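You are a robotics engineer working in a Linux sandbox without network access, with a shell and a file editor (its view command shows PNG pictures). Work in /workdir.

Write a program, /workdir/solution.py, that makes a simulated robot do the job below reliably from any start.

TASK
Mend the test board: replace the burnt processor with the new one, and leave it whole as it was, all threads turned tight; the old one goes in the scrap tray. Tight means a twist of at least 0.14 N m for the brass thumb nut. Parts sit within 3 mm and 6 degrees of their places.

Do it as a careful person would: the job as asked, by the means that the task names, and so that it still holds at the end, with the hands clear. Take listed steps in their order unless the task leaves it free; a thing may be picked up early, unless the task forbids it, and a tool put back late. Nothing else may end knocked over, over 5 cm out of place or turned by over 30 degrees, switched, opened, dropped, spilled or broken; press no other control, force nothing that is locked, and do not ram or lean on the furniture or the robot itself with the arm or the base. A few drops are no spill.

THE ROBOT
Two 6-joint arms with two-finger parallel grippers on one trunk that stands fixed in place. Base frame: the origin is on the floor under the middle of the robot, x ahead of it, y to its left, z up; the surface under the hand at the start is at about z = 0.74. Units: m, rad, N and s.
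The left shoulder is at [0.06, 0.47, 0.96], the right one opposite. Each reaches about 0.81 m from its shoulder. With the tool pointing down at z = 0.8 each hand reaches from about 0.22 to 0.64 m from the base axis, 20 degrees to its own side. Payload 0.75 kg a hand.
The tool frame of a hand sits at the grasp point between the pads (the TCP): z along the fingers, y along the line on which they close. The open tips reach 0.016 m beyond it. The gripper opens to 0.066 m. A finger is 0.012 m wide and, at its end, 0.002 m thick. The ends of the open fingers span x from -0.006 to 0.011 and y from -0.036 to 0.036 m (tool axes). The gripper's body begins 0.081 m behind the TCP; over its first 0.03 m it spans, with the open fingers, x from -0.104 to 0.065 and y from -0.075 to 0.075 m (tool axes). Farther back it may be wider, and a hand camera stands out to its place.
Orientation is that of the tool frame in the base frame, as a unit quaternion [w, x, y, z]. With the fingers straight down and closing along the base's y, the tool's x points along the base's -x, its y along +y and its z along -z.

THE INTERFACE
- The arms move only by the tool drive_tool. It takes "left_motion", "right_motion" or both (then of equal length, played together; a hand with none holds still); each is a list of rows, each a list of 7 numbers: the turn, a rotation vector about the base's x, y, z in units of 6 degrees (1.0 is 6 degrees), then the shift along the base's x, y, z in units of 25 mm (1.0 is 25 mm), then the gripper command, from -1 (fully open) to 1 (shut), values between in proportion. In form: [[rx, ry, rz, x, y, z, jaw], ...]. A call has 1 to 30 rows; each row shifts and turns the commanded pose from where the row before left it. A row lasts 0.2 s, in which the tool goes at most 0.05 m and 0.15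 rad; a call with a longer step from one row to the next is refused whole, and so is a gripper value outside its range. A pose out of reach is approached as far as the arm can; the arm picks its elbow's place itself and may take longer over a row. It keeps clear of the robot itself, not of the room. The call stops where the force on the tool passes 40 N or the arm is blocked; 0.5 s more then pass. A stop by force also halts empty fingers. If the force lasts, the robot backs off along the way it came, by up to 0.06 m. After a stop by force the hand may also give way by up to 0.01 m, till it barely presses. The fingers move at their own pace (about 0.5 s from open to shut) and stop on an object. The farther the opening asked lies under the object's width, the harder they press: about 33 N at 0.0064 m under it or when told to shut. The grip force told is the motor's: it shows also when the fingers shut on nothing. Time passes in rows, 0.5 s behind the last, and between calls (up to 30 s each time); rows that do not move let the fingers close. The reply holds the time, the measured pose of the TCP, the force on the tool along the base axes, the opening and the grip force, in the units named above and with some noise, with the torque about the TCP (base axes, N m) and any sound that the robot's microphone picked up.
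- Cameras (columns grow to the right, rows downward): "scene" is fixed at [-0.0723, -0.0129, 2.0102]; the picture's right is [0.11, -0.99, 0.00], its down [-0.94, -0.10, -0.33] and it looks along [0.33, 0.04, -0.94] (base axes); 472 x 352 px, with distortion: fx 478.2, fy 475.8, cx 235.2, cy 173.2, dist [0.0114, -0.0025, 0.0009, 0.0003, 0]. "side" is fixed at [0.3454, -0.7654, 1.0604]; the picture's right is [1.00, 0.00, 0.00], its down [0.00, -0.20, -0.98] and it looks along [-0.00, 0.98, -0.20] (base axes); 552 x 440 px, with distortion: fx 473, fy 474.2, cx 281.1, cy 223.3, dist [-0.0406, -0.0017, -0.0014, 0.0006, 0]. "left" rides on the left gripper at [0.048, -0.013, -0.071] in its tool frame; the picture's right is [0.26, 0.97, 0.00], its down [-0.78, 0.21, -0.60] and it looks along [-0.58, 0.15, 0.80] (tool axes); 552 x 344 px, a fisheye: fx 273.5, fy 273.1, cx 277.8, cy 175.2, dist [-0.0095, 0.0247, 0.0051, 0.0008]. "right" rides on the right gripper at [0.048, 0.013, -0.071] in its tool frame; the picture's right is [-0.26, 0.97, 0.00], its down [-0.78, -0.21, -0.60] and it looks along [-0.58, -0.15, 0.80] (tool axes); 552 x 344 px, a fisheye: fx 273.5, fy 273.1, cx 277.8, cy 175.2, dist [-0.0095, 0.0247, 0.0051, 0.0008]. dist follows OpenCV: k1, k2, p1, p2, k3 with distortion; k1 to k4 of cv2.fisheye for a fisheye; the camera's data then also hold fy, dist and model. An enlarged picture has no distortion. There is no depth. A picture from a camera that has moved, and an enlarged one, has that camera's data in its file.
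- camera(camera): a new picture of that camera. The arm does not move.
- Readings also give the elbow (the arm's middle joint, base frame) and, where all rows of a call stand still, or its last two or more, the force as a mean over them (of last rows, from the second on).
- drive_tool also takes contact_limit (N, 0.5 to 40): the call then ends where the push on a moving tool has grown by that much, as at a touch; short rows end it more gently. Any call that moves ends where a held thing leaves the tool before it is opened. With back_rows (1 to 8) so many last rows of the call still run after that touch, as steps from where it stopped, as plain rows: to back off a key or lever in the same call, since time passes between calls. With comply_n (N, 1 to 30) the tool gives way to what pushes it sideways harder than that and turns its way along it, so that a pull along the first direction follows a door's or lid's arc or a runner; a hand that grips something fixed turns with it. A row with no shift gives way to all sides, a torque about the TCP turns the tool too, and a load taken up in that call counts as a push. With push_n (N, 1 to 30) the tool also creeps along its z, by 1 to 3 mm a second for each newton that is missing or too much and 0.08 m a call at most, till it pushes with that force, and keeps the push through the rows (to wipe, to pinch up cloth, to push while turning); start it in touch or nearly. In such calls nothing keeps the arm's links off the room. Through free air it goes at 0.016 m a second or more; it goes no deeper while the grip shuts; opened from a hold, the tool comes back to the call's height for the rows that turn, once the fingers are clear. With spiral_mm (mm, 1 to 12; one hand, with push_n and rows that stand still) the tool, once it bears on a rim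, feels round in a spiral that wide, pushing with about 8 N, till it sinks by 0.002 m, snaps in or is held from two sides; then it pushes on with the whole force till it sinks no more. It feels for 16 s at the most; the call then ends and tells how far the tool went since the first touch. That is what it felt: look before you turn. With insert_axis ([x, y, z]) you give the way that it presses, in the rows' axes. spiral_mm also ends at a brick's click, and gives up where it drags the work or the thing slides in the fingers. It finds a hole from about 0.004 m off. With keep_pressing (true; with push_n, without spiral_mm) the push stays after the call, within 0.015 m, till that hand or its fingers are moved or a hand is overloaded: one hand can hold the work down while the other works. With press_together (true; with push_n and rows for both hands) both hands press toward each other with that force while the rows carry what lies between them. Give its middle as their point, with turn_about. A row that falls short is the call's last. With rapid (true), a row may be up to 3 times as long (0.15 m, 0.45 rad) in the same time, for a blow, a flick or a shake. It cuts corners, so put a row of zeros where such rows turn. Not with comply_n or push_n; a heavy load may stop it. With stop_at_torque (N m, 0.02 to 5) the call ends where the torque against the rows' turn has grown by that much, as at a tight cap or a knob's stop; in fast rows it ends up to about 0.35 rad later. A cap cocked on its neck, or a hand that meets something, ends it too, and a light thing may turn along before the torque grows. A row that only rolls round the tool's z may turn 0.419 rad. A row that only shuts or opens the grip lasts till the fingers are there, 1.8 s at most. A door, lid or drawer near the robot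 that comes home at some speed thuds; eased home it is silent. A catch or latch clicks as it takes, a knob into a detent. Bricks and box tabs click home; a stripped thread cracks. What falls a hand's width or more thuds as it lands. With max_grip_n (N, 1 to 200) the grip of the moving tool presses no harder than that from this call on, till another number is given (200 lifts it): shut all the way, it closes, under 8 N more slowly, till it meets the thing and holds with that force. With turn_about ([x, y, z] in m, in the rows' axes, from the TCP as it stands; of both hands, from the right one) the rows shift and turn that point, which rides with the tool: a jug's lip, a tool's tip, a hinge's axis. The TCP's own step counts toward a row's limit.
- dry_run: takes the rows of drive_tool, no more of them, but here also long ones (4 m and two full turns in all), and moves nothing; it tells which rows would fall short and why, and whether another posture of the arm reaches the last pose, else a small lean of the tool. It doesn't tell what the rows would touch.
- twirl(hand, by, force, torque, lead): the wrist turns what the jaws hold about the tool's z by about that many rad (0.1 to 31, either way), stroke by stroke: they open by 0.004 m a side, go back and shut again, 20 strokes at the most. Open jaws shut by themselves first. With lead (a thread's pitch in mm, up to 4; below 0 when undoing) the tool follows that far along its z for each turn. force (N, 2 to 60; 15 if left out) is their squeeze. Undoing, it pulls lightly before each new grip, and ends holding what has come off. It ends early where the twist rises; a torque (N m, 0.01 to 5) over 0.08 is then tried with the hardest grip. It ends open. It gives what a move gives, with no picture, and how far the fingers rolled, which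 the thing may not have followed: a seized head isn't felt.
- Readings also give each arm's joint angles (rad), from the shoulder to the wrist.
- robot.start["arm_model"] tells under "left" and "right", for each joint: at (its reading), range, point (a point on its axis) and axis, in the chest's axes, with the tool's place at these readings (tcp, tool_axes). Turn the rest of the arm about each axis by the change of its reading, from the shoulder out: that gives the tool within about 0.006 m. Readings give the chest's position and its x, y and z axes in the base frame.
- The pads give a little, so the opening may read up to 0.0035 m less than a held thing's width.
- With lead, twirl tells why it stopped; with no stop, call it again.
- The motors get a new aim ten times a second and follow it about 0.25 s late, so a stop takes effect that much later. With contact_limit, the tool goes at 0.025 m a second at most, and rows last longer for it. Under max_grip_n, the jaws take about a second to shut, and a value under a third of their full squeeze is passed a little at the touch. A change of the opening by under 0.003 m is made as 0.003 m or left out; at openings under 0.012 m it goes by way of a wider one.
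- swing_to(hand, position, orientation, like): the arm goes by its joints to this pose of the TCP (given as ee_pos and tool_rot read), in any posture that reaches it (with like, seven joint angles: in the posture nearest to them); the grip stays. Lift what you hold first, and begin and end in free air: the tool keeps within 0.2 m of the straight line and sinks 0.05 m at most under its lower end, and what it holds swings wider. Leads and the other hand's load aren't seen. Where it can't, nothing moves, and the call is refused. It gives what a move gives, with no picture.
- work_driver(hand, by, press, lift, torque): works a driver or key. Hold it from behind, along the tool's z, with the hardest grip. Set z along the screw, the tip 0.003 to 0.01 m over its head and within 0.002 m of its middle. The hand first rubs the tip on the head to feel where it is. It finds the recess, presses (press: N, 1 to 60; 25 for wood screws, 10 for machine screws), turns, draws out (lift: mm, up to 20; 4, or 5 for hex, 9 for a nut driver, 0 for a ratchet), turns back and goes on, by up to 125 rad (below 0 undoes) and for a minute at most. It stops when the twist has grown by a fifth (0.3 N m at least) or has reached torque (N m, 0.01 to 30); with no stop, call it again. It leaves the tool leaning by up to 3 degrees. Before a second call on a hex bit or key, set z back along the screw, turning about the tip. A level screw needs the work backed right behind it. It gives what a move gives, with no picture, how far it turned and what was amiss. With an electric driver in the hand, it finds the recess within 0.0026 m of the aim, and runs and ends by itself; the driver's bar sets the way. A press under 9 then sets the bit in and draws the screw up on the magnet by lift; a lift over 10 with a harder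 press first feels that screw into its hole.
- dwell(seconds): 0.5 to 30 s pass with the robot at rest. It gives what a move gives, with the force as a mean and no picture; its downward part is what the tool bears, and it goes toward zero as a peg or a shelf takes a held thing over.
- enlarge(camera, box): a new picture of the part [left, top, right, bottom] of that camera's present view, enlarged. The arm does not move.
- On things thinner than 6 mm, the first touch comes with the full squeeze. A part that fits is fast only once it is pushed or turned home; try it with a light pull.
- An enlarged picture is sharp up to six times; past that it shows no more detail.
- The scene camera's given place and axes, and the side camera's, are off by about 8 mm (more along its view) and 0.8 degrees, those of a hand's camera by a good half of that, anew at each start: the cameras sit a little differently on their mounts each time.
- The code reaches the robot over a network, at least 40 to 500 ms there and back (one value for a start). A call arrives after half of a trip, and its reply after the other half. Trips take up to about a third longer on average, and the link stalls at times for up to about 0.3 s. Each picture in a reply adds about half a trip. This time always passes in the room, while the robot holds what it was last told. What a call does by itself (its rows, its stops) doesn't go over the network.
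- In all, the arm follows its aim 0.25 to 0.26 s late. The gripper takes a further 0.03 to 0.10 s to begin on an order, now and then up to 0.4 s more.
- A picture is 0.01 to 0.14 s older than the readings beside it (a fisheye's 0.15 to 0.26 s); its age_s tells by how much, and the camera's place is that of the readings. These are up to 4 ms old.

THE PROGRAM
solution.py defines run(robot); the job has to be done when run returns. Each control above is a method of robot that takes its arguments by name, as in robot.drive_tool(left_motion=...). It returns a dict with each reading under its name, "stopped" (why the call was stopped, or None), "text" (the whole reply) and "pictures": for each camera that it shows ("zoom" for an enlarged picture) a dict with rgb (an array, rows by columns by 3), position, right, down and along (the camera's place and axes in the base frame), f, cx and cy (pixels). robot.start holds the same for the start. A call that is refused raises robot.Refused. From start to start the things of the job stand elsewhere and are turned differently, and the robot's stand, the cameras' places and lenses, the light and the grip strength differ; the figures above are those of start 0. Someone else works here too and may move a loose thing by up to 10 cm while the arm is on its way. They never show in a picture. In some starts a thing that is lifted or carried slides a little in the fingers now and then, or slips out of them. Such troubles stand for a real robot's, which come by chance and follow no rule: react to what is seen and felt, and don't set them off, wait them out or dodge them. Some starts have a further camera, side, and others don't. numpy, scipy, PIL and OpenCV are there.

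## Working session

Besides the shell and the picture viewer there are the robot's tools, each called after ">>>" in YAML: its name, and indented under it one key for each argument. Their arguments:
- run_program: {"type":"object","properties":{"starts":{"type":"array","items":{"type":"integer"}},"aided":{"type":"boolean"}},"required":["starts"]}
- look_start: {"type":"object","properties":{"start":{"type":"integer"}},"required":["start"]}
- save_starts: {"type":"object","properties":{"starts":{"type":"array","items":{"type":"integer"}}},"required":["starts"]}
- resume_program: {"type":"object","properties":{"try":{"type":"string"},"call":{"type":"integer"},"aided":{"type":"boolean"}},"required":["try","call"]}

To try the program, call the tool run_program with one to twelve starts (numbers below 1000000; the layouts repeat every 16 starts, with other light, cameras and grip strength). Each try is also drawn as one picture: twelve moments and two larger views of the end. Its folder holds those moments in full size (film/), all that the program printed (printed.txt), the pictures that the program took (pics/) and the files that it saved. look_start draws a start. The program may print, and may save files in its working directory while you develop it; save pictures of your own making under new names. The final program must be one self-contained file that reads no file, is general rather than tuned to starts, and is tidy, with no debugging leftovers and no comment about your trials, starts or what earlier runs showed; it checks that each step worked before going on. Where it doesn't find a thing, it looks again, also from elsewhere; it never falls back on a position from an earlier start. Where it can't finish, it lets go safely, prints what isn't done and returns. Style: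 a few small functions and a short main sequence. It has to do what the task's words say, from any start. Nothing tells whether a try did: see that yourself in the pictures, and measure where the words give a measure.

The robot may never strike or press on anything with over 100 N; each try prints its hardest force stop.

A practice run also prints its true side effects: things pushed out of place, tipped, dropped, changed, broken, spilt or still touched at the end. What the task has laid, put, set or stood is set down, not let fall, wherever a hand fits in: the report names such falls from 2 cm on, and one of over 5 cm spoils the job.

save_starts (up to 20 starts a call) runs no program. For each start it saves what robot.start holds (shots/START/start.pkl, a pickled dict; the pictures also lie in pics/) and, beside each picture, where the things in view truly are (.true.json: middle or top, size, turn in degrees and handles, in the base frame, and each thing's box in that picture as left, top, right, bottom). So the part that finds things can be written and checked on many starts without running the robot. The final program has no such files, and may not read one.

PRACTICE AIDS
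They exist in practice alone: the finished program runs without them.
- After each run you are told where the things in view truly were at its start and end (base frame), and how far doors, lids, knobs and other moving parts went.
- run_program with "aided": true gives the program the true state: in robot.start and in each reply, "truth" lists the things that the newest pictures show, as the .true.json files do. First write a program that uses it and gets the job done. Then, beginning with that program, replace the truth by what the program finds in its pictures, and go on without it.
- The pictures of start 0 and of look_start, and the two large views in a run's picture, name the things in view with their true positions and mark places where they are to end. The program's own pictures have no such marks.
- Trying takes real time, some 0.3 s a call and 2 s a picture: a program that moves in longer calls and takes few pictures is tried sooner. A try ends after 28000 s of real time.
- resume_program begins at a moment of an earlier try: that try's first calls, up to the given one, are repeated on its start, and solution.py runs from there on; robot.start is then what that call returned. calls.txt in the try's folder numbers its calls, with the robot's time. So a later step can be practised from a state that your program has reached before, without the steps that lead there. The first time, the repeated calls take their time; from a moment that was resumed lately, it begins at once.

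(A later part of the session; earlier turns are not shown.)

```bash
cd /workdir && cat src/c_arm.py src/d_parts.py
```

```text
# ---------------------------------------------------------------- the arms

JOINTS = [0, 1, 3, 4, 5, 6]
STRAIGHT_ELBOW = 0.196
STEADY_ELBOW = 0.65  # stretched farther than this, the arm follows its command badly


class Arm:
    """One arm: its joints' readings, their errors, and moves that allow for friction."""

    def __init__(self, robot, side, bench):
        self.robot, self.side, self.bench = robot, side, bench
        self.sign = 1 if side == "left" else -1
        model, chest = robot.start["arm_model"][side], np.array(robot.start["chest position"])
        self.mirror = np.array([self.sign, 1, 1, self.sign, 1, self.sign])
        self.zero = np.array(model["at"])[JOINTS] * self.mirror
        self.points = np.array(model["point"])[JOINTS] + chest
        self.axes = np.array([a / norm(a) for a in np.array(model["axis"])[JOINTS]]) * self.mirror[:, None]
        self.limits = np.array(model["range"])[JOINTS] + np.outer([5, 1, 5, 5, 5, 6], (0.01, -0.01))
        self.limits[2, 0] = STEADY_ELBOW
        self.home = frame_of_axes(model["tcp"] + chest, model["tool_axes"])
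        self.lens = View(robot.start["pictures"][side])
        self.mount = inv(self.home) @ self.lens.pose
        self.gain = 1.0
        self.error = np.zeros(15)
        self.doubt = np.diag(np.r_[np.array([1.2, 1.2, 1.5, 2.5, 2.5, 4]) * DEG, np.array([20, 20, 4]) * MM,
                                   np.array([1.5, 1, 0.01]) * MM, np.array([0.5, 0.5, 0.01]) * DEG] ** 2)
        self.aim = None
        self.bias = np.zeros((2, 6))
        self.opening = OPEN
        self.read(robot.start)
        self.last_seen = self.joints
        self.ready = False

    def read(self, reply):
        self.reply = reply
        self.width = reply[self.side + "_grip_width"]
        turn = Rotation.from_quat(np.roll(reply[self.side + "_tool_rot"], -1)).as_rotvec()
        self.joints = self.descend_on(frame(reply[self.side + "_ee_pos"], turn),
                                      np.array(reply[self.side + "_joint angles"])[JOINTS] * self.mirror)[0]

    def chain(self, joints):
        """The tool's pose in the base frame, and how it turns and shifts with each joint."""
        pose, axes, points = np.eye(4), [], []
        for axis, point, angle in zip(self.axes, self.points, joints - self.zero):
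            axes.append(pose[:3, :3] @ axis)
            points.append(carry(pose, point))
            link = frame(turn=axis * angle)
            link[:3, 3] = point - link[:3, :3] @ point
            pose = pose @ link
        pose = pose @ self.home
        return pose, np.c_[axes, np.cross(axes, pose[:3, 3] - points)].T

    def pose(self, joints=None, error=None):
        """Where the tool truly is, in the board's frame."""
        joints = self.joints if joints is None else joints
        error = self.error if error is None else error
        flange = self.bench.base @ self.chain(joints + error[:6])[0]
        return nudged(flange, error[6:9]) @ frame(error[9:12], error[12:])

    def descend_on(self, goal, joints):
        """Joint angles that bring the chain to a pose in the base frame, and the miss that is left."""
        for _ in range(25):
            pose, jacobian = self.chain(joints)
            miss = gap(goal, pose)
            if norm(miss) < 2e-6:
                break
            step = np.linalg.solve(jacobian.T @ jacobian + 1e-5 * np.eye(6), jacobian.T @ miss)
            joints = joints + step / max(1, abs(step[:5]).max() / 0.4)
            joints[2] = max(joints[2], STRAIGHT_ELBOW + 0.05)
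        return joints, norm(miss)

    def exact(self, goal):
        """The readings at which the tool truly has this pose, or None if it is out of reach."""
        goal = inv(self.bench.base) @ nudged(goal @ inv(frame(self.error[9:12], self.error[12:])), -self.error[6:9])
        offset = goal[:2, 3] - self.points[0, :2]
        joints, miss = self.descend_on(goal, np.array([-np.arctan2(offset[1], offset[0]), 0.5, 1.4, 0, 1.3, 0]))
        joints -= self.error[:6]
        joints[5] = np.clip(wrapped(joints[5]), *self.limits[5])
        inside = (joints >= self.limits[:, 0]).all() and (joints <= self.limits[:, 1]).all()
        return joints if inside and miss < 1e-4 else None

    def distance(self, places):
        return norm((places - carry(self.bench.base, self.points[0]))[..., :2], axis=-1)

    def outward(self, pose):
        away = pose[:3, 3] - carry(self.bench.base, self.points[0])
        return away * (1, 1, 0) / norm(away[:2])

    def leaning(self, goal, lean, depth=TIP):
        """The goal, leaning outward about the point that lies so deep beyond the TCP."""
        pivot = frame((0, 0, depth))
        return nudged(goal @ pivot, turn=np.cross(self.outward(goal), (0, 0, lean))) @ inv(pivot)

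    def lean_for(self, goal, depth=TIP):
        """The least lean with which the goal is within reach."""
        def reaches(lean):
            return self.exact(self.leaning(goal, lean, depth)) is not None

        least, most = 0.0, next(filter(reaches, np.radians([0, 1, 4, 10, 20, 30, 40])), np.inf)
        while 0.05 * DEG < most - least < np.inf:
            lean = (least + most) / 2
            least, most = (least, lean) if reaches(lean) else (lean, most)
        return most

    def reaching(self, goal, depth=TIP):
        lean = self.lean_for(goal, depth)
        if lean == np.inf:
            raise Trouble(f"the {self.side} arm does not reach its goal")
        return self.leaning(goal, lean, depth)

    def clearance(self, pose, width):
        """How far the gripper stays from the arm's column and the platform on which it stands."""
        points = carry(pose, gripper(width))
        x, _, z = carry(inv(self.bench.base), points).T
        return np.minimum(np.maximum(x - PLATFORM_FRONT, z - PLATFORM_TOP), self.distance(points) - COLUMN).min()

    def at_ease(self, pose, width):
        """Whether a pose is clear of the platform and the board, and the wrist is neither straight nor at its stop."""
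        joints, points = self.exact(pose), carry(pose, gripper(width))
        return (joints is not None and joints[2] < 2.7 and joints[4] > 0.4 and abs(joints[5]) < STROKE
                and self.clearance(pose, width) > 0.012 and (points[abs(points[:, :2]).max(1) < 0.09, 2] > 0.815).all())

    def solve(self, goal):
        return self.exact(self.reaching(goal))

    def lead(self, joints, way=0):
        """The command at which the joints come to rest at these angles, when they arrive going this way."""
        reach = norm(self.chain(joints)[0][:2, 3] - self.points[0, :2])
        back, forth = self.bias + 1e-3 * np.array([[-2.2, -72 * reach, -13, -2.2, -3.8, -3],
                                                   [2.2, -8 * reach, 0, 2.2, 3.8, 3]])
        return joints + (back + forth) / 2 + way * (forth - back) / 2

    def swing(self, aim):
        """Go by the joints; unlike the rows, this names the command outright."""
        pose = self.chain(aim)[0]
        self.read(self.robot.swing_to(hand=self.side, position=pose[:3, 3].tolist(),
                                      orientation=np.roll(Rotation.from_matrix(pose[:3, :3]).as_quat(), 1).tolist(),
                                      like=np.insert(aim * self.mirror, 2, 0).tolist()))
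        self.aim = self.joints if self.reply["stopped"] else aim

    def settle(self):
        """Aim anew at where the arm is."""
        self.swing(self.lead(self.joints))

    def drive(self, aims):
        """Send joint commands as rows."""
        jaw = float(np.clip(1 - 2 * self.opening / OPEN, -1, 1))
        poses = [self.chain(aim)[0] for aim in (self.aim, *aims)]
        steps = [gap(after, before) / np.repeat([6 * DEG, 0.025], 3) for before, after in zip(poses, poses[1:])]
        rows = []
        for step, before, after in zip(steps, (self.aim, *aims), aims):
            count = int(max(norm(step[:3]) / (1.4 if (after - before)[:5].any() else 3.8), norm(step[3:]) / 1.9)) + 1
            rows += [[*(step / count).tolist(), jaw]] * count
        for first in range(0, len(rows), 30):
            self.read(self.robot.drive_tool(**{self.side + "_motion": rows[first:first + 30]}))
            stopped = self.reply["stopped"]
            if stopped:
                self.aim = self.joints
                self.settle()
                raise Trouble(stopped)
        self.aim = aims[-1]

    def play(self, path):
        """Drive through joint waypoints, each joint aimed past its point by what its friction holds back."""
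        at, way, aims = self.joints, np.zeros(6), []
        for joints in path:
            moving = abs(joints - at) > 0.0006
            way, at = np.where(moving, np.sign(joints - at), way), np.where(moving, joints, at)
            aims.append(self.lead(joints, way))
        self.drive(aims)

    def move(self, goal, stride=0.02):
        """Go to a pose along a straight line."""
        start, end = self.pose(), self.solve(goal)
        shift = goal[:3, 3] - start[:3, 3]
        count = int(max(norm(shift) / stride, abs(end - self.joints).max() / min(5 * stride, 0.1)) + 1)
        path = []
        for share in np.arange(1, count) / count:
            between = self.pose(self.joints + share * (end - self.joints))
            between[:3, 3] = start[:3, 3] + share * shift
            path.append(self.solve(between))
        self.play(path + [end])

    def travel(self, goal, stride=0.03):
        """A long move; its rows let the command drift, so it is named anew at the end."""
        self.move(goal, stride)
        self.settle()

    def grip(self, opening):
        self.opening = opening
        self.drive([self.aim])

    def roll(self, angle, step=0.35):
        """Turn the last joint alone to this angle."""
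        count = int(abs(angle - self.aim[5]) / step) + 1
        self.drive(np.linspace(self.aim, np.r_[self.aim[:5], angle], count + 1)[1:])

    def relax(self, share=0.3):
        """Bring the command of the three big joints back within their friction, so that they neither press nor creep."""
        low, high = (self.lead(self.joints, way * np.array([1, share, 0.8, 0, 0, 0])) for way in (-1, 1))
        aim = np.r_[np.clip(self.aim, low, high)[:3], self.aim[3:]]
        if abs(aim - self.aim).max() > 0.003:
            self.drive([aim])

    def trim(self, goal, across=0.6 * MM, up=2 * MM):
        """Take up what friction has left of a move, by the elbow and the wrist alone unless that tilts the tool."""
        end = self.solve(goal)
        goal = self.pose(end)
        self.relax()
        for _ in range(12):
            miss = gap(goal, self.pose())
            step = self.steering(miss, abs(miss[5]) > up)
            if norm(gap(goal, self.pose(self.joints + step))[:3]) > 1.3 * DEG:
                change = end - self.joints
                self.play([end])
                self.bias += 0.4 * np.clip(end - self.joints, -0.008, 0.008) * [change < -0.002, change > 0.002]
                self.relax()
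            elif norm(miss[3:5]) < across and abs(miss[5]) <= up:
                return
            else:
                self.drive([self.aim + 0.8 * step])
            if abs(self.aim - self.joints)[3:5].max() > 0.045:
                raise Trouble(f"the {self.side} hand is held back")

    def steering(self, miss, with_height=False):
        """The turns of the wrist's joints that take up a miss sideways, and of the elbow for the height."""
        first, last = (2, 6) if with_height else (3, 5)
        jacobian = self.chain(self.joints)[1][2:last, first:]
        return np.r_[np.zeros(first), np.linalg.solve(jacobian, (miss * (0, 0, 0.5, 1, 1, 1))[2:last])]

    def sink(self, goal, press=3 * MM):
        """Go straight down toward a pose in short steps, until it is reached or the hand bears on something."""
        plan, steer, lags = self.pose(), np.zeros(6), [0.0, 0.0]
        way = np.sign(np.round((self.solve(raised(plan, -0.01)) - self.joints) / 0.003))
        while self.pose()[2, 3] > goal[2, 3] + MM and lags[-1] - np.median(lags) < press:
            before, plan = self.pose(), raised(plan, -2 * MM)
            self.drive([self.lead(self.solve(plan), way) + steer])
            lags.append(self.pose()[2, 3] - plan[2, 3])
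            if self.pose()[2, 3] < before[2, 3] - MM:
                steer += 0.7 * self.steering(gap(goal, self.pose()))

    def snap(self, box=None):
        """A picture from the hand, whole or enlarged, placed by the arm's present error."""
        if box is None:
            view = View(self.robot.camera(camera=self.side)["pictures"][self.side], self.gain)
        else:
            view = View(self.robot.enlarge(camera=self.side, box=box)["pictures"]["zoom"], self.gain)
        view.pose = self.pose() @ self.mount
        return view

    def box_round(self, points):
        self.lens.pose = self.pose() @ self.mount
        return self.lens.box_round(points)

    def locate(self):
        """Correct the arm's error by the board's print; tells whether the print was seen."""
        self.read(self.robot.dwell(seconds=0.5))
        box = self.box_round(carry(upright(0, 0, PCB), cuboid(0.19, 0.19, 0, 0)))
        view = self.snap(box if max(box[2] - box[0], box[3] - box[1]) < 260 else None)
        travel = np.minimum(abs(self.joints - self.last_seen), 1.0)
        drift = 0.001 + 0.006 * travel[:5].max() + 0.005 * travel
        self.doubt += np.diag(np.r_[drift, [0.2 * MM] * 3, np.zeros(6)] ** 2)
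        self.last_seen = self.joints
        weight, start = np.linalg.cholesky(inv(self.doubt)).T, self.error
        pixel = view.focus[0] / self.lens.focus[0]
        for reach in (90 if self.doubt[6, 6] > 2e-4 else 30, 8, 3):
            pairs = match_print(view, self.bench.known, reach)
            if pairs is None:
                self.error = start
                return False
            fit = least_squares(lambda error: np.r_[
                softened((view.project(pairs[0], self.pose(error=error) @ self.mount) - pairs[1]).ravel() / pixel, 0.5) / 0.6,
                weight @ (error - start)], self.error, x_scale=0.01)
            self.error = fit.x
            view.pose = self.pose() @ self.mount
        self.doubt = inv(fit.jac.T @ fit.jac)
        return True

    def find_fingers(self):
        """Learn how the camera sits on the hand from the fingertips' outline at two openings."""
        shots = []
        for opening in (0.02, 0.055):
            self.grip(opening)
            view = self.snap([150, 40, 400, 240])
            shots += [(view, finger(self.width, side)) for side in (-1, 1)]
        scores = [-blurred(view.rgb.max(-1), 1.0) for view, _ in shots]

        def shapes(x):
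            return [view.project(corners, frame(x[:3], x[3:]) @ self.mount) for view, corners in shots]

        x, match = fit_outlines(scores, shapes, np.r_[[5 * MM] * 3, [0.15 * DEG] * 3], (45, 30, 20, 12, 6, 3, 2))
        if match > 0.45:
            self.mount = frame(x[:3], x[3:]) @ self.mount
        return match > 0.45

    def resting_place(self):
        return self.bench.base @ downward(0.3, 0.52 * self.sign, 1.02)

    def calibrate(self):
        """Tie the camera to the fingers, and the joints' readings to the board."""
        shoulder = carry(self.bench.base, self.points[0])[:2]
        facing = np.arctan2(-shoulder[1], -shoulder[0])

        def look_from(distance, height, turn):
            x, y = shoulder * max(distance / norm(shoulder), 1 - 0.56 / norm(shoulder))
            self.travel(downward(x, y, height, facing + turn))
            return True

        if not any(look_from(distance, 0.88, 0) and self.find_fingers() for distance in (0.22, 0.17, 0.27)):
            raise Trouble(f"the {self.side} camera does not see its fingers")
        self.opening = OPEN
        if not any([look_from(0.035, 0.91, turn) and self.locate() for turn in (0, -1.5, 1.5)]):
            raise Trouble(f"the {self.side} camera does not see the board")
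        self.gain = self.gain * self.snap().balance()
        self.ready = True


# ---------------------------------------------------------------- the parts

def log_colours(rgb):
    return 100 * np.moveaxis(np.log(np.maximum(rgb, 0) + 10), -1, 0)


def greenness(rgb):
    red, green, blue = log_colours(rgb)
    return np.maximum(green - np.maximum(red, blue), 0)


def yellowness(rgb):
    red, green, blue = log_colours(rgb)
    return np.maximum(np.minimum(red, green) - blue, 0)


def dimmed(rgb):
    """The picture with white glare turned yellow, as the brass under it is."""
    return np.minimum(rgb, np.float32([255, 255, 150]))


def lightness(rgb):
    return log_colours(rgb).mean(0)


class Part:
    """A loose thing. Its frame lies in the middle of its underside; pose is where it was last seen."""
    carrying, sink, leeway, least_match = 0.792, 0.0, 3.5 * MM, 0.5

    def __init__(self, name, pose):
        self.name, self.pose = name, pose

    def ground(self):
        """The place on which it rests."""
        corners = carry(self.pose, self.body)
        return upright(*(corners.min(0) + corners.max(0))[:2] / 2, max(corners[:, 2].min(), TABLE))

    def laid(self, place):
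        return place

    def patches(self, view, places, tint, level, size):
        """The poses of the patches of a colour that have about this size."""
        mask = blurred(tint(view.flatten(places + (0, 0, self.middle))), 1.0) > level
        return [raised(pose, -self.middle) for pose, length, width, fill in blobs(mask, places + (0, 0, self.middle), 5)
                if abs(length - size[0]) < size[2] and abs(width - size[1]) < size[2] and fill > 0.6]

    def fit(self, view, pose, spread, axes, hidden):
        """The pose at which the part's edges fit the picture, within a spread along some axes, and how well they do."""
        def moved(x):
            return axes @ frame(x[:3], x[3:]) @ inv(axes) @ pose

        view = view.scaled(norm(pose[:3, 3] - view.pose[:3, 3]) / view.focus[0] / self.grain)
        score = blurred(self.tint(view.rgb), 1.0)
        score[cv2.dilate(view.silhouette(hidden), np.ones((7, 7))) > 0] = np.nan
        x, match = fit_outlines([score] * len(self.faces),
                                lambda x: [view.project(carry(moved(x), face)) for face in self.faces],
                                np.multiply(spread, [MM] * 3 + [DEG] * 3), self.reaches)
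        return moved(x), match


class Nut(Part):
    """A fallen nut is tipped about its y axis: by a quarter turn it lies, by half a turn it stands on its head."""
    head, boss = cylinder(10.75 * MM, 8 * MM, 21 * MM), cylinder(5.5 * MM, 0, 8 * MM)
    centre = frame((0, 0, 14.5 * MM))
    body = np.r_[head, boss]
    middle, top, radius = 14 * MM, 21 * MM, 11 * MM
    grain, reaches = 0.25 * MM, (12, 7, 4, 2)
    outline = np.array([[0.0, 0.0]])
    width, opening, carrying, least_match = 20.5 * MM, 34 * MM, 0.804, 0.38

    def tint(self, rgb):
        return np.minimum(yellowness(rgb), 50) if self.lies() else rgb[..., :2].min(-1) - rgb[..., 2]

    def lies(self):
        return self.tipping() == np.pi / 2

    def tipping(self):
        return round(tilt_of(self.pose) / (np.pi / 2)) * np.pi / 2

    @property
    def faces(self):
        return [self.head, self.boss if self.lies() else self.head[24:] if self.tipping() else self.head[:24]]

    @property
    def sink(self):
        return 5 * MM if self.tipping() else 0.0

    @property
    def grips(self):
        return [self.grip(self.tipping(), yaw) for yaw in np.arange(0, 4, 2 if self.tipping() else 1) * np.pi / 2]

    def grip(self, tipping, yaw=0.0):
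        """The grip across the head in which the tool points down when the nut is tipped by this angle."""
        offset = (-3 * MM, 0, -11.5 * MM) if tipping else (0, 0, -9 * MM)
        return self.centre @ frame(turn=(0, -tipping, 0)) @ downward(0, 0, 0, yaw) @ frame(offset)

    def tipped(self, place, tipping):
        """Its pose when it rests with its head over this place."""
        pose = place @ frame(turn=(0, tipping, 0)) @ inv(self.centre)
        return raised(pose, place[2, 3] - carry(pose, self.body)[:, 2].min())

    def laid(self, place):
        return self.tipped(place, self.tipping())

    def attitude(self, view, spot):
        """An upright nut shows its plain top; a fallen one is told by its silhouette."""
        face = lightness(view.flatten(grid(raised(spot, self.top), 6 * MM, MM / 4)))
        if (blurred(face, 2) - blurred(face, 8)).std() < 3.5:
            return spot
        near = view.silhouette([carry(spot, cylinder(17 * MM, 0, self.top))])
        mask = near & (blurred(yellowness(view.rgb), 1.5) > 20)
        middle = np.argwhere(mask).mean(0)

        def likeness(pose):
            drawn = view.silhouette([carry(pose, self.head), carry(pose, self.boss)])
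            drawn = np.roll(drawn, np.rint(middle - np.argwhere(drawn).mean(0)).astype(int), (0, 1))
            return (mask & drawn).sum() / (mask | drawn).sum()

        lying = [self.tipped(spot @ upright(0, 0, 0, yaw) @ frame((2.5 * MM, 0, 0)), np.pi / 2)
                 for yaw in np.arange(36) * 10 * DEG]
        return max([self.tipped(spot, np.pi), *lying], key=likeness)

    def sight(self, view, places):
        return [self.attitude(view, upright(*patch[:3, 3], yaw_of(self.pose)))
                for tint in (yellowness, lambda rgb: yellowness(dimmed(rgb)))
                for patch in self.patches(view, places, tint, 35, (0.025, 0.022, 0.008))
                if (yellowness(view.flatten(grid(raised(patch, self.middle), 13 * MM, MM))) > 35).mean() > 0.12]


class Tray(Part):
    body = cuboid(0.110, 0.085, 0, 22 * MM)
    faces = [body]
    middle, top, radius = 14 * MM, 22 * MM, 70 * MM
    grain, reaches = 0.8 * MM, (12, 7, 4, 2)
    tint = staticmethod(yellowness)

    def sight(self, view, places):
        return self.patches(view, places, yellowness, 45, (0.113, 0.088, 0.014))


class Chip(Part):
    """At yaw 0 its gold corner lies toward -x, +y, as it does in the socket."""
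    faces = [np.array([[x, y, z] for z in (0, 1.6)
                       for x, y in ((1, 1), (-0.5, 1), (-1, 0.5), (-1, -1), (1, -1))]) * (18.85, 18.85, 1) * MM]
    body = cuboid(38 * MM, 38 * MM, 0, 4.4 * MM)
    middle, top, radius = 1.6 * MM, 4.4 * MM, 27 * MM
    grain, reaches = 0.18 * MM, (18, 10, 5, 2)
    grips = [downward(0, 0, TIP + 1.6 * MM, quarter * np.pi / 2) @ frame((-3 * MM, 0, 0)) for quarter in range(4)]
    outline = body[:4, :2] * 0.7
    width, opening, sink, leeway = 28 * MM, 32.5 * MM, 5 * MM, 2 * MM
    tint = staticmethod(greenness)

    def __init__(self, name, pose, burnt):
        super().__init__(name, pose)
        self.burnt = burnt

    def scorched(self, view, pose):
        """A burnt lid is darker than the green rim round it, a new one brighter."""
        rim = view.flatten(grid(raised(pose, self.middle), 18 * MM, MM / 2))
        lid = view.flatten(grid(raised(pose, self.top), 12 * MM, MM))
        return np.percentile(lid[..., 1], 20) < 0.9 * np.median(rim[greenness(rim) > 14][:, 1])

    def sight(self, view, places):
        found = []
        for pose in self.patches(view, places, greenness, 14, (0.038, 0.037, 0.007)):
            if self.scorched(view, pose) == self.burnt:
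                turns = [pose @ upright(0, 0, 0, quarter * np.pi / 2) for quarter in range(4)]
                found.append(max(turns, key=lambda turned: np.percentile(yellowness(
                    view.flatten(grid(turned @ upright(-0.015, 0.015, MM), 4 * MM, MM / 2))), 90)))
        return found


class Block(Part):
    """At yaw 0 its fins and the slot for the bar run along y."""
    faces = [cuboid(1.3 * MM, 58 * MM, 34 * MM, 34 * MM)[:4] + (side * (7.7 + 3.44 * fin) * MM, 0, 0)
             for side in (-1, 1) for fin in range(7)]
    body = cuboid(58 * MM, 58 * MM, 0, 34 * MM)
    middle, top, radius = 34 * MM, 34 * MM, 41 * MM
    grain, reaches = 0.22 * MM, (5, 3, 2)
    grips = [downward(0, 0, 32 * MM, yaw) @ frame((-2.5 * MM, 0, 0)) for yaw in (-np.pi / 2, np.pi / 2)]
    outline = np.r_[body[:4, :2], [[0, 0.06], [0, -0.06], [0, 0]]]
    width, opening = 57.4 * MM, OPEN
    tint = staticmethod(lightness)

    def sight(self, view, places):
        """Match the stripes of the fins' tops, at every yaw."""
        step = norm(places[1, 0] - places[0, 0])
        light = lightness(view.flatten(places + (0, 0, self.top)))
        ridges = np.clip(blurred(light, 0.3 * MM / step) - blurred(light, 1.4 * MM / step), -15, 15)
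        best = (0.3, None)
        for yaw in yaw_of(self.pose) + np.arange(-90, 90, 1.5) * DEG:
            x, y, _ = np.moveaxis(abs(carry(upright(0, 0, 0, -yaw), grid(np.eye(4), 42 * MM, step))), -1, 0) / MM
            stripes = (np.cos((x - 7.7) * 2 * np.pi / 3.44) * (x > 5) * (x < 31) * (y < 29)).astype(np.float32)
            _, top, _, (col, row) = cv2.minMaxLoc(cv2.matchTemplate(ridges, stripes, cv2.TM_CCOEFF_NORMED))
            if top > best[0]:
                best = (top, upright(*places[row + len(x) // 2, col + len(x) // 2], yaw))
        return [] if best[1] is None else [best[1]]


SLOT = frame((0, 0, 6 * MM))


class Bar(Part):
    body = cuboid(13 * MM, 136 * MM, 0, 9 * MM)
    faces = [body]
    middle, top, radius = 5 * MM, 9 * MM, 69 * MM
    grain, reaches, least_match = 0.35 * MM, (12, 7, 4, 2), 0.25

    def tint(self, rgb):
        return -log_colours(rgb).max(0)


def free_room(view, places):
    """For each place, how far it lies inside the bare mat round the board."""
    step = norm(places[1, 0] - places[0, 0])
    flat = view.flatten(places)
    colours = np.array([blurred(colour, 1.0) for colour in log_colours(flat)])
    steep = np.hypot(*np.gradient(colours, axis=(1, 2))).max(0) > 3.5
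    _, labels = cv2.connectedComponents((~steep & flat.any(-1)).astype(np.uint8), connectivity=4)
    beside = labels[abs(abs(places[..., :2]).max(-1) - 0.115) < 0.008]
    mat = cv2.morphologyEx((labels == np.bincount(beside[beside > 0]).argmax()).astype(np.uint8),
                           cv2.MORPH_CLOSE, np.ones((3, 3)))
    return cv2.distanceTransform(np.pad(mat, 1), cv2.DIST_L2, 5)[1:-1, 1:-1] * step
```

```bash
cd /workdir && cat src/e_hand.py
```

```text
# ---------------------------------------------------------------- handling

HOVER = 0.86
BAR_TOP = 0.778
STUD_TOP = 0.784
STUDS = [upright(0, 0.06, BAR_TOP), upright(0, -0.06, BAR_TOP)]
SOCKET = upright(0, 0, 0.759)
SEAT = upright(0, 0, 0.763)
TRAY_FLOOR = 0.744
PITCH = 1 * MM
SNUG, TIGHT = 0.2, 0.3  # motor torques; the joint's friction takes up to a third of them
ROLL_STIFFNESS = 7.0


class Hand(Arm):
    """An arm that takes parts and sets them down; hold is the held part's pose in the tool frame."""
    part = hold = None

    def view_of(self, part, pose, margin):
        return self.snap(self.box_round(carry(pose, cylinder(part.radius + margin, 0, part.top))))

    def fingers(self, pose, length=0.02):
        return [carry(pose, finger(self.width, side, length)) for side in (-1, 1)]

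    def examine(self, part, pose, shift=(2, 2, 2), turn=(1, 1, 3)):
        """The part's pose, measured where it should be within so many mm and degrees."""
        return self.best_fit(part, [pose], (*shift, *turn), pose)

    def best_fit(self, part, guesses, spread, axes):
        view, best = self.view_of(part, guesses[0], 6 * MM), (None, 0)
        for guess in guesses:
            if best[1] < 0.8:
                fit = part.fit(view, guess, spread, axes, self.fingers(self.pose(), 0.06))
                best = fit if fit[1] > best[1] + 0.03 else best
        if best[1] < part.least_match:
            raise Trouble(f"the {part.name} is not as it should be")
        return best[0]

    def spot(self, part, goal):
        """Measure a part near its last place from over the goal, or else from either side of it."""
        self.opening = part.opening
        for side in (0, 1, -1):
            self.hover(nudged(goal, (0.02 * abs(side), 0.03 * side, 0)))
            seen = part.sight(self.view_of(part, part.pose, 0.025), grid(part.ground(), part.radius + 0.03, 0.4 * MM))
            if seen:
                part.pose = min(seen, key=lambda pose: apart(pose, part.pose))
                part.pose = level(self.examine(part, part.pose, (4, 4, 8), (2, 2, 3)))
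                return
        raise Trouble(f"the {part.name} is not at its last place")

    def rise(self):
        if self.pose()[2, 3] < HOVER - 0.01:
            self.move(at_height(self.pose(), HOVER), 0.015)

    def hover(self, goal, height=HOVER):
        self.rise()
        self.travel(at_height(goal, height))
        self.locate()

    def rolled(self, goal, angle):
        """The goal within reach, with the last joint at this angle."""
        return self.pose(np.r_[self.exact(self.reaching(goal, 9 * MM))[:5], angle])

    def surround(self, part, grasp):
        """Bring the open fingers round a part; grasp() gives the tool's pose for the part's latest one."""
        if abs(self.solve(grasp())[5] - self.joints[5]) > 0.5:
            self.hover(grasp())
        above = carry(part.pose, part.body)[:, 2].max() - np.min(self.fingers(grasp()), (0, 1))[2] + 7 * MM
        self.travel(at_height(grasp(), max(grasp()[2, 3] + above + 0.015, 0.825)))
        self.move(raised(grasp(), above), 0.008)
        self.locate()
        part.pose = level(self.examine(part, part.pose))
        self.trim(raised(grasp(), above))
        self.lower(grasp(), part.sink, part)

    def lower(self, goal, beyond, part):
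        self.sink(raised(goal, -beyond))
        if self.pose()[2, 3] > goal[2, 3] + part.leeway:
            raise Trouble(f"something is in the way at the {part.name}")

    def close_on(self, part):
        self.relax(1.0)
        self.grip(0.0)
        if abs(self.width - part.width) > 2.5 * MM:
            raise Trouble(f"the fingers missed the {part.name}")

    def pick(self, part, target, grips=None):
        """Take a part, in the grip that is easiest on the wrist and clear of the platform here and at the target."""
        def strain(grip):
            poses = [self.reaching(pose @ grip) for pose in (part.pose, target)]
            return sum(self.exact(pose)[5] ** 2 + max(10 - self.clearance(pose, part.opening) / MM, 0) for pose in poses)

        self.spot(part, self.reaching(part.pose @ min(grips or part.grips, key=strain)))
        grip = min(grips or part.grips, key=strain)
        self.surround(part, lambda: self.reaching(part.pose @ grip))
        self.close_on(part)
        self.part, self.hold = part, inv(self.pose()) @ part.pose
        self.hold[1, 3] = 0

    def resting(self, pose, height):
        """The tool's pose that holds the part over this pose, with the lowest of part and fingers at this height."""
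        goal = self.reaching(at_height(pose, height) @ inv(self.hold), self.hold[2, 3])
        return raised(goal, height - self.lowest(goal))

    def lowest(self, pose):
        return np.concatenate([carry(pose @ self.hold, self.part.body), *self.fingers(pose)])[:, 2].min()

    def holds(self):
        if self.part and abs(self.width - self.part.width) > 3.5 * MM:
            self.part = None
        return self.part is not None

    def check_hold(self):
        """Make sure that the part is still held, and measure how it lies in the fingers."""
        part = self.part
        part.pose = self.pose() @ self.hold
        if not self.holds():
            raise Trouble(f"the {part.name} slipped from the fingers")
        slides = [raised(part.pose, -slide * MM) for slide in (0, 3, 6, 9, 12)]
        part.pose = self.best_fit(part, slides, (3, 1, 3, 1, 4, 1), self.pose() @ frame((0, 0, 0.012)))
        self.hold = inv(self.pose()) @ part.pose

    def lift(self, height):
        self.move(raised(self.pose(), height - self.lowest(self.pose())), 0.006)

    def carry_to(self, target, height=None):
        height = height or self.part.carrying
        self.lift(height)
        self.check_hold()
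        self.travel(self.resting(target, height), 0.015)
        self.locate()
        self.check_hold()

    def line_up(self, target, height):
        """Hold the part exactly over the target, at this height."""
        self.move(self.resting(target, height), 0.006)
        self.locate()
        self.check_hold()
        self.trim(self.resting(target, height))

    def set_down(self, target, height):
        self.lower(self.resting(target, height), 6 * MM, self.part)
        self.part.pose = level(self.pose() @ self.hold)
        self.let_go()

    def park(self, target, height=TABLE, carrying=None):
        self.carry_to(target, carrying)
        self.move(self.resting(target, height + 8 * MM), 0.008)
        self.check_hold()
        self.set_down(target, height)

    def let_go(self):
        self.relax()
        self.grip(min(max(self.opening, self.part.opening if self.part else self.width + 0.015), OPEN))
        self.part = None
        self.move(raised(self.pose(), 0.02), 0.005)

    def comes_off(self, nut):
        """Pull lightly; tells whether the gripped nut comes along."""
        before, aim = self.pose(), self.aim
        self.move(raised(before, 4.5 * MM))
        if self.pose()[2, 3] > before[2, 3] + 2.2 * MM:
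            self.part, self.hold = nut, inv(before) @ nut.pose
        else:
            self.drive([aim])
        return self.part is not None

    def reach_for(self, nut, stud, angle):
        """Bring the open fingers round a nut on its stud, with the last joint at this angle."""
        def grasp():
            return self.rolled(at_height(stud, nut.pose[2, 3]) @ nut.grip(0), angle)

        self.spot(nut, grasp())
        self.surround(nut, grasp)
        nut.pose = at_height(stud, nut.pose[2, 3])

    def regrip(self, nut, angle):
        """Let go of a nut on its stud, roll back to this angle, measure its height and take it again."""
        self.relax()
        self.grip(nut.opening)
        self.roll(angle)
        self.swing(self.aim)
        self.locate()
        nut.pose = raised(nut.pose, 0.4 * (self.examine(nut, nut.pose, (0.2, 0.2, 4), (0.5, 0.5, 1)) - nut.pose)[2, 3])
        self.trim(self.rolled(nut.pose @ nut.grip(0), angle), 0.8 * MM, 2.5 * MM)
        self.close_on(nut)

    def turn(self, nut, angle):
        nut.pose = raised(nut.pose, PITCH * (angle - self.joints[5]) / 2 / np.pi)
        self.roll(angle, 0.17)

    def unscrew(self, nut):
        for _ in range(14):
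            self.regrip(nut, -STROKE)
            self.turn(nut, STROKE)
            if self.comes_off(nut):
                return
        raise Trouble(f"the {nut.name} does not come off")

    def start_thread(self, stud):
        """Press the held nut on its stud and turn until it has caught."""
        nut = self.part
        self.roll(STROKE)
        self.swing(self.aim)
        place = upright(*stud[:3, 3], yaw_of(self.pose() @ self.hold))
        self.line_up(place, STUD_TOP + 10 * MM)
        self.lower(self.resting(place, STUD_TOP), 6 * MM, nut)
        self.part, nut.pose = None, at_height(stud, STUD_TOP - PITCH)
        self.roll(-STROKE, 0.2)
        if self.comes_off(nut):
            raise Trouble(f"the {nut.name} does not catch its thread")

    def twist(self):
        """The clockwise torque on a nut, from the reading and from how far the last joint trails."""
        return (self.reply[self.side + "_torque"][2] + ROLL_STIFFNESS * (self.joints[5] - self.aim[5])) / 2

    def screw_down(self, nut, floor=0.0):
        """Turn a nut down to this height, or until it is tight or the fingers keep slipping round it."""
        snug = 0
        for _ in range(16):
            self.regrip(nut, STROKE)
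            for angle in np.linspace(STROKE, -STROKE, 19 if nut.pose[2, 3] < BAR_TOP + 2 * MM else 5)[1:]:
                self.turn(nut, angle)
                snug = snug + 1 if self.twist() > SNUG else 0
                if nut.pose[2, 3] < floor or snug >= (3 if self.twist() > TIGHT else 10):
                    return self.let_go()
                if snug and snug % 2 == 0:
                    break
        raise Trouble(f"the {nut.name} does not get tight")


def level(pose):
    """The pose without its tilt, if that is too small to be real."""
    return upright(*pose[:3, 3], yaw_of(pose)) if tilt_of(pose) < 4 * DEG else pose
```

```bash
cd /workdir && cat src/f_job.py
```

```text
# ---------------------------------------------------------------- the job

TILES = [upright(x, y, TABLE) for y in (-0.2, 0, 0.2, -0.4) for x in (-0.13, 0.03)]
MAT = grid(upright(-0.04, 0, TABLE), 0.36, 1.5 * MM)
ATTEMPTS = 6


class Job:
    def __init__(self, robot):
        self.robot = robot
        self.bench = Bench(robot)
        self.hands = [Hand(robot, side, self.bench) for side in ("left", "right")]
        self.nuts = [Nut(name, stud.copy()) for name, stud in zip(("left nut", "right nut"), STUDS)]
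        self.block = Block("finned block", SEAT)
        self.bar = Bar("clamp bar", SEAT @ SLOT)
        self.burnt = Chip("burnt processor", SOCKET, burnt=True)
        self.fresh = Chip("new processor", TILES[0], burnt=False)
        self.tray = Tray("scrap tray", TILES[1])
        self.block_place = self.spare = None

    def take_stock(self):
        for hand in self.hands:
            hand.swing(hand.lead(hand.solve(hand.resting_place())))
        self.bench.map_board()
        self.find(self.fresh)
        self.find(self.tray)
        offset = self.use(self.nearest_hand(STUDS[0])).error[6:9].copy()
        self.bench.base = nudged(self.bench.base, offset)
        for hand in self.hands:
            hand.error[6:9] -= offset * hand.ready
        self.block_place = self.set_aside(self.block, [self.nearest_hand(SEAT)], (0, 0.2))

    def clear_view(self, but=None):
        for hand in self.hands:
            if hand is not but and apart(hand.pose(), hand.resting_place()) > 0.03:
                hand.rise()
                hand.travel(hand.resting_place())

    def nearest_hand(self, pose):
        return min(self.hands, key=lambda hand: hand.distance(pose[:3, 3]))

    def use(self, hand):
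        self.clear_view(but=hand)
        if not hand.ready:
            hand.calibrate()
        return hand

    def views(self, part):
        """Pictures of the part's last place, then of the whole bench: from the fixed camera, then from the hands."""
        tiles = [part.ground(), at_height(part.ground(), TABLE), *TILES]
        self.clear_view()
        for tile in tiles:
            yield tile, self.bench.zoom(carry(tile, cuboid(0.28, 0.28, 0, 0)))
        for tile in tiles[1:]:
            hand = self.use(self.nearest_hand(tile))
            hand.hover(downward(*tile[:2, 3], 0, np.pi) @ frame((-0.04, 0, 0)), 0.95)
            yield tile, hand.snap(hand.box_round(carry(tile, cylinder(0.16, 0, 0))))

    def find(self, part):
        others = [nut.pose for nut in self.nuts if isinstance(part, Nut) and nut is not part]
        for count, (tile, view) in enumerate(self.views(part)):
            seen = [pose for pose in part.sight(view, grid(tile, 0.14, 0.5 * MM))
                    if pose[0, 3] < 0.15 and all(apart(pose, other) > 0.018 for other in others)]
            pose = min(seen, key=lambda pose: apart(pose, part.pose), default=None)
            if seen and (count or apart(pose, part.pose) < 6 * MM):
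                part.pose = pose
                return
        raise Trouble(f"the {part.name} is nowhere to be seen")

    def survey(self):
        """How much bare mat there is round each place."""
        self.clear_view()
        room = free_room(self.bench.zoom(MAT[::480, ::480].reshape(-1, 3)), MAT)
        return np.where(MAT[..., 0] < 0.1, room, 0)

    def best_place(self, room, outline, hands, near, front=0.07):
        """The place where all points of an outline lie on bare mat, within reach of these hands, and its worth."""
        margin = np.min([np.roll(room, -np.rint(point / (1.5 * MM)).astype(int), (0, 1)) for point in outline], 0)
        beyond = np.max([abs(hand.distance(MAT) - 0.425) for hand in hands], 0) - 0.145
        worth = np.minimum(margin, 0.03) - 0.04 * norm(MAT[..., :2] - near, axis=-1) - 0.5 * np.maximum(beyond, 0)
        worth[(margin < 0.008) | (beyond > 0.05) | (MAT[..., 0] > 0.02)] = -np.inf
        worth[carry(inv(self.bench.base), MAT)[..., 0] < PLATFORM_FRONT + front] = -np.inf
        return upright(*MAT.reshape(-1, 3)[worth.argmax()]), worth.max()

    def set_aside(self, part, hands, near):
        """Choose where a part goes to wait, or when something goes wrong; nuts leave room for the block."""
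        room = self.survey()
        if isinstance(part, Nut):
            room = np.minimum(room, norm((MAT - self.block_place[:3, 3]) * (1, 0.6, 0), axis=-1) - 0.045)
        self.spare, worth = self.best_place(room, part.outline, hands, near)
        if worth == -np.inf:
            raise Trouble(f"there is no room for the {part.name}")
        return self.spare

    def turning_place(self, nut, hand):
        """A place and a yaw at which the hand can lean both ways over a nut without leaving the mat."""
        room = self.survey()
        mat = cv2.convexHull(MAT[room > 0][:, :2].astype(np.float32))
        for spot in sorted(MAT[::14, ::14][room[::14, ::14] > 0.025], key=lambda spot: norm(spot - nut.pose[:3, 3])):
            for yaw in np.arange(0, 360, 15) * DEG:
                place = upright(*spot, yaw)
                ends = carry(place, [[0.15, 0, 0], [-0.11, 0, 0]])[:, :2].tolist()
                if all(cv2.pointPolygonTest(mat, end, False) > 0 for end in ends) and all(
                        hand.at_ease(nut.tipped(place, tipping) @ nut.grip(53 * DEG), nut.opening)
                        for tipping in np.radians([90, 6, 70, 45, 25])):
                    return place
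        raise Trouble(f"there is no room to turn the {nut.name} over")

    def hand_over(self, part, taker):
        """Have the other hand lay a part on the mat where this one reaches it."""
        giver, = (hand for hand in self.hands if hand is not taker)
        place = self.set_aside(part, self.hands, part.pose[:2, 3])
        self.use(giver).pick(part, place)
        giver.park(part.laid(place))
        self.find(part)

    def fetch(self, part, hand, target):
        self.find(part)
        if hand.lean_for(part.pose @ part.grips[0]) > 2 * DEG and self.nearest_hand(part.pose) is not hand:
            self.hand_over(part, hand)
        self.spare = self.set_aside(part, [hand], part.pose[:2, 3]) if on_board(part.pose) else part.ground()
        self.use(hand).pick(part, target)

    def take_off_nut(self, nut, stud):
        self.find(nut)
        hand = self.nearest_hand(nut.pose)
        place = self.set_aside(nut, [hand], (-0.12, 0.14 * hand.sign))
        if apart(nut.pose, stud) < 5 * MM:
            self.use(hand).reach_for(nut, stud, -STROKE)
            hand.unscrew(nut)
        elif on_board(nut.pose):
            self.use(hand).pick(nut, place)
        if hand.part:
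            hand.park(nut.laid(place))

    def take_off_block(self):
        self.find(self.block)
        if on_board(self.block.pose):
            hand = self.nearest_hand(SEAT)
            place = self.set_aside(self.block, [hand], self.block_place[:2, 3])
            self.use(hand).pick(self.block, place)
            hand.park(place)

    def scrap_chip(self):
        self.find(self.tray)
        self.find(self.burnt)
        if apart(self.burnt.pose, self.tray.pose) < 0.035:
            return
        hand = self.nearest_hand(self.burnt.pose)
        if hand.distance(self.tray.pose[:3, 3]) > 0.68:
            hand = self.nearest_hand(self.tray.pose)

        def place():
            middle = upright(*self.tray.pose[:2, 3], TRAY_FLOOR, wrapped(yaw_of(self.tray.pose), np.pi / 2))
            return nudged(middle, -0.012 * hand.outward(middle))

        self.fetch(self.burnt, hand, place())
        hand.carry_to(place())
        self.tray.pose = hand.examine(self.tray, self.tray.pose, (6, 6, 3), (1, 1, 3))
        hand.park(place(), TRAY_FLOOR)
        self.find(self.tray)
        self.find(self.burnt)
        if apart(self.burnt.pose, self.tray.pose) > 0.035:
            raise Trouble("the burnt processor is not in the tray")

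    def fit_chip(self):
        hand = self.nearest_hand(SOCKET)
        self.fetch(self.fresh, hand, SOCKET)
        hand.carry_to(SOCKET)
        hand.line_up(SOCKET, SOCKET[2, 3] + 11 * MM)
        hand.set_down(SOCKET, SOCKET[2, 3])
        hand.locate()
        self.fresh.pose = hand.examine(self.fresh, SOCKET, (2, 2, 2), (4, 4, 3))
        check_place(self.fresh, SOCKET, 1.3 * MM, 2.2 * DEG)

    def fit_block(self):
        """Thread the bar on its studs first, then shift the block along it into its guides."""
        hand = self.nearest_hand(SEAT)
        self.fetch(self.block, hand, SEAT)
        hand.lift(self.block.carrying)
        hand.check_hold()
        slid = (inv(self.block.pose) @ hand.examine(self.bar, self.block.pose @ SLOT, (0.5, 8, 0.5), (0.3, 0.3, 0.5)))[1, 3]
        threading = SEAT @ upright(0, -slid, 0)
        hand.carry_to(threading)
        hand.line_up(threading, SEAT[2, 3] + 24 * MM)
        hand.lower(hand.resting(threading, SEAT[2, 3] + 11 * MM), 0, self.block)
        if abs(slid) > 1.5 * MM:
            hand.line_up(SEAT, SEAT[2, 3] + 11 * MM)
        hand.set_down(SEAT, SEAT[2, 3])
        hand.locate()
        self.block.pose = hand.examine(self.block, SEAT)
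        self.bar.pose = hand.examine(self.bar, SEAT @ SLOT, (0.5, 3, 6), (2, 0.3, 0.5))
        check_place(self.block, SEAT, 2 * MM, 2.5 * DEG)
        check_place(self.bar, SEAT @ SLOT, 3 * MM, 3 * DEG)

    def stand_up(self, nut):
        """Put a fallen nut back on its foot: taken leaning one way and set down leaning the other, it turns a quarter."""
        hand = self.nearest_hand(nut.pose)
        place = self.spare = self.turning_place(nut, hand)
        self.use(hand).pick(nut, nut.laid(place))
        hand.park(nut.laid(place))
        for tipping in np.arange(nut.tipping(), 0.1, -np.pi / 2):
            turned = nut.tipped(place, tipping - 84 * DEG)
            hand.pick(nut, turned, [nut.grip(tipping - 37 * DEG)])
            hand.park(turned, carrying=TABLE + 0.03)

    def fit_nut(self, nut, stud):
        """Run a nut down to just over the bar: tightened alone, it would tip the bar and the block."""
        hand = self.nearest_hand(stud)
        self.find(nut)
        if nut.tipping():
            self.stand_up(nut)
        if apart(nut.pose, stud) < 5 * MM:
            self.use(hand).reach_for(nut, stud, STROKE)
            hand.close_on(nut)
            hand.comes_off(nut)
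        else:
            self.fetch(nut, hand, stud)
            if nut.tipping():
                raise Trouble(f"the {nut.name} has fallen over")
        if hand.part:
            hand.carry_to(stud)
            hand.start_thread(stud)
        hand.screw_down(nut, BAR_TOP + 0.5 * MM)
        self.check_nut(hand, nut, stud)

    def tighten_nut(self, nut, stud):
        hand = self.use(self.nearest_hand(stud))
        hand.reach_for(nut, stud, STROKE)
        hand.screw_down(nut)
        self.check_nut(hand, nut, stud)

    def check_nut(self, hand, nut, stud):
        hand.locate()
        nut.pose = hand.examine(nut, stud, (0.5, 0.5, 4))
        check_place(nut, stud, 2.8 * MM, 5 * DEG)

    def recover(self):
        """Set down what is held, open the fingers and get clear."""
        for hand in self.hands:
            if hand.holds():
                hand.lift(hand.part.carrying)
                here = hand.pose() @ hand.hold
                hand.travel(nudged(hand.pose(), np.r_[(self.spare - here)[:2, 3], 0]), 0.015)
                hand.sink(raised(hand.pose(), TABLE - 0.015 - hand.lowest(hand.pose())))
                hand.part.pose = level(hand.pose() @ hand.hold)
            if hand.pose()[2, 3] < HOVER - 0.01:
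                hand.let_go()
                hand.settle()

    def persist(self, step):
        for attempts_left in reversed(range(ATTEMPTS)):
            try:
                return step()
            except (Trouble, self.robot.Refused) as trouble:
                print("Trouble:", trouble)
                self.recover()
                if not attempts_left:
                    raise

    def steps(self):
        return [self.take_stock,
                lambda: self.take_off_nut(self.nuts[0], STUDS[0]),
                lambda: self.take_off_nut(self.nuts[1], STUDS[1]),
                self.take_off_block, self.scrap_chip, self.fit_chip, self.fit_block,
                lambda: self.fit_nut(self.nuts[0], STUDS[0]),
                lambda: self.fit_nut(self.nuts[1], STUDS[1]),
                lambda: self.tighten_nut(self.nuts[1], STUDS[1]),
                lambda: self.tighten_nut(self.nuts[0], STUDS[0]),
                lambda: self.tighten_nut(self.nuts[1], STUDS[1]), self.clear_view]


def on_board(pose):
    return abs(pose[:2, 3]).max() < 0.11


def check_place(part, goal, shift, tilt):
    if norm(gap(goal, part.pose)[3:]) > shift or tilt_of(part.pose) > tilt:
        raise Trouble(f"the {part.name} does not sit in its place")


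def run(robot):
    job = Job(robot)
    for step in job.steps():
        job.persist(step)
```

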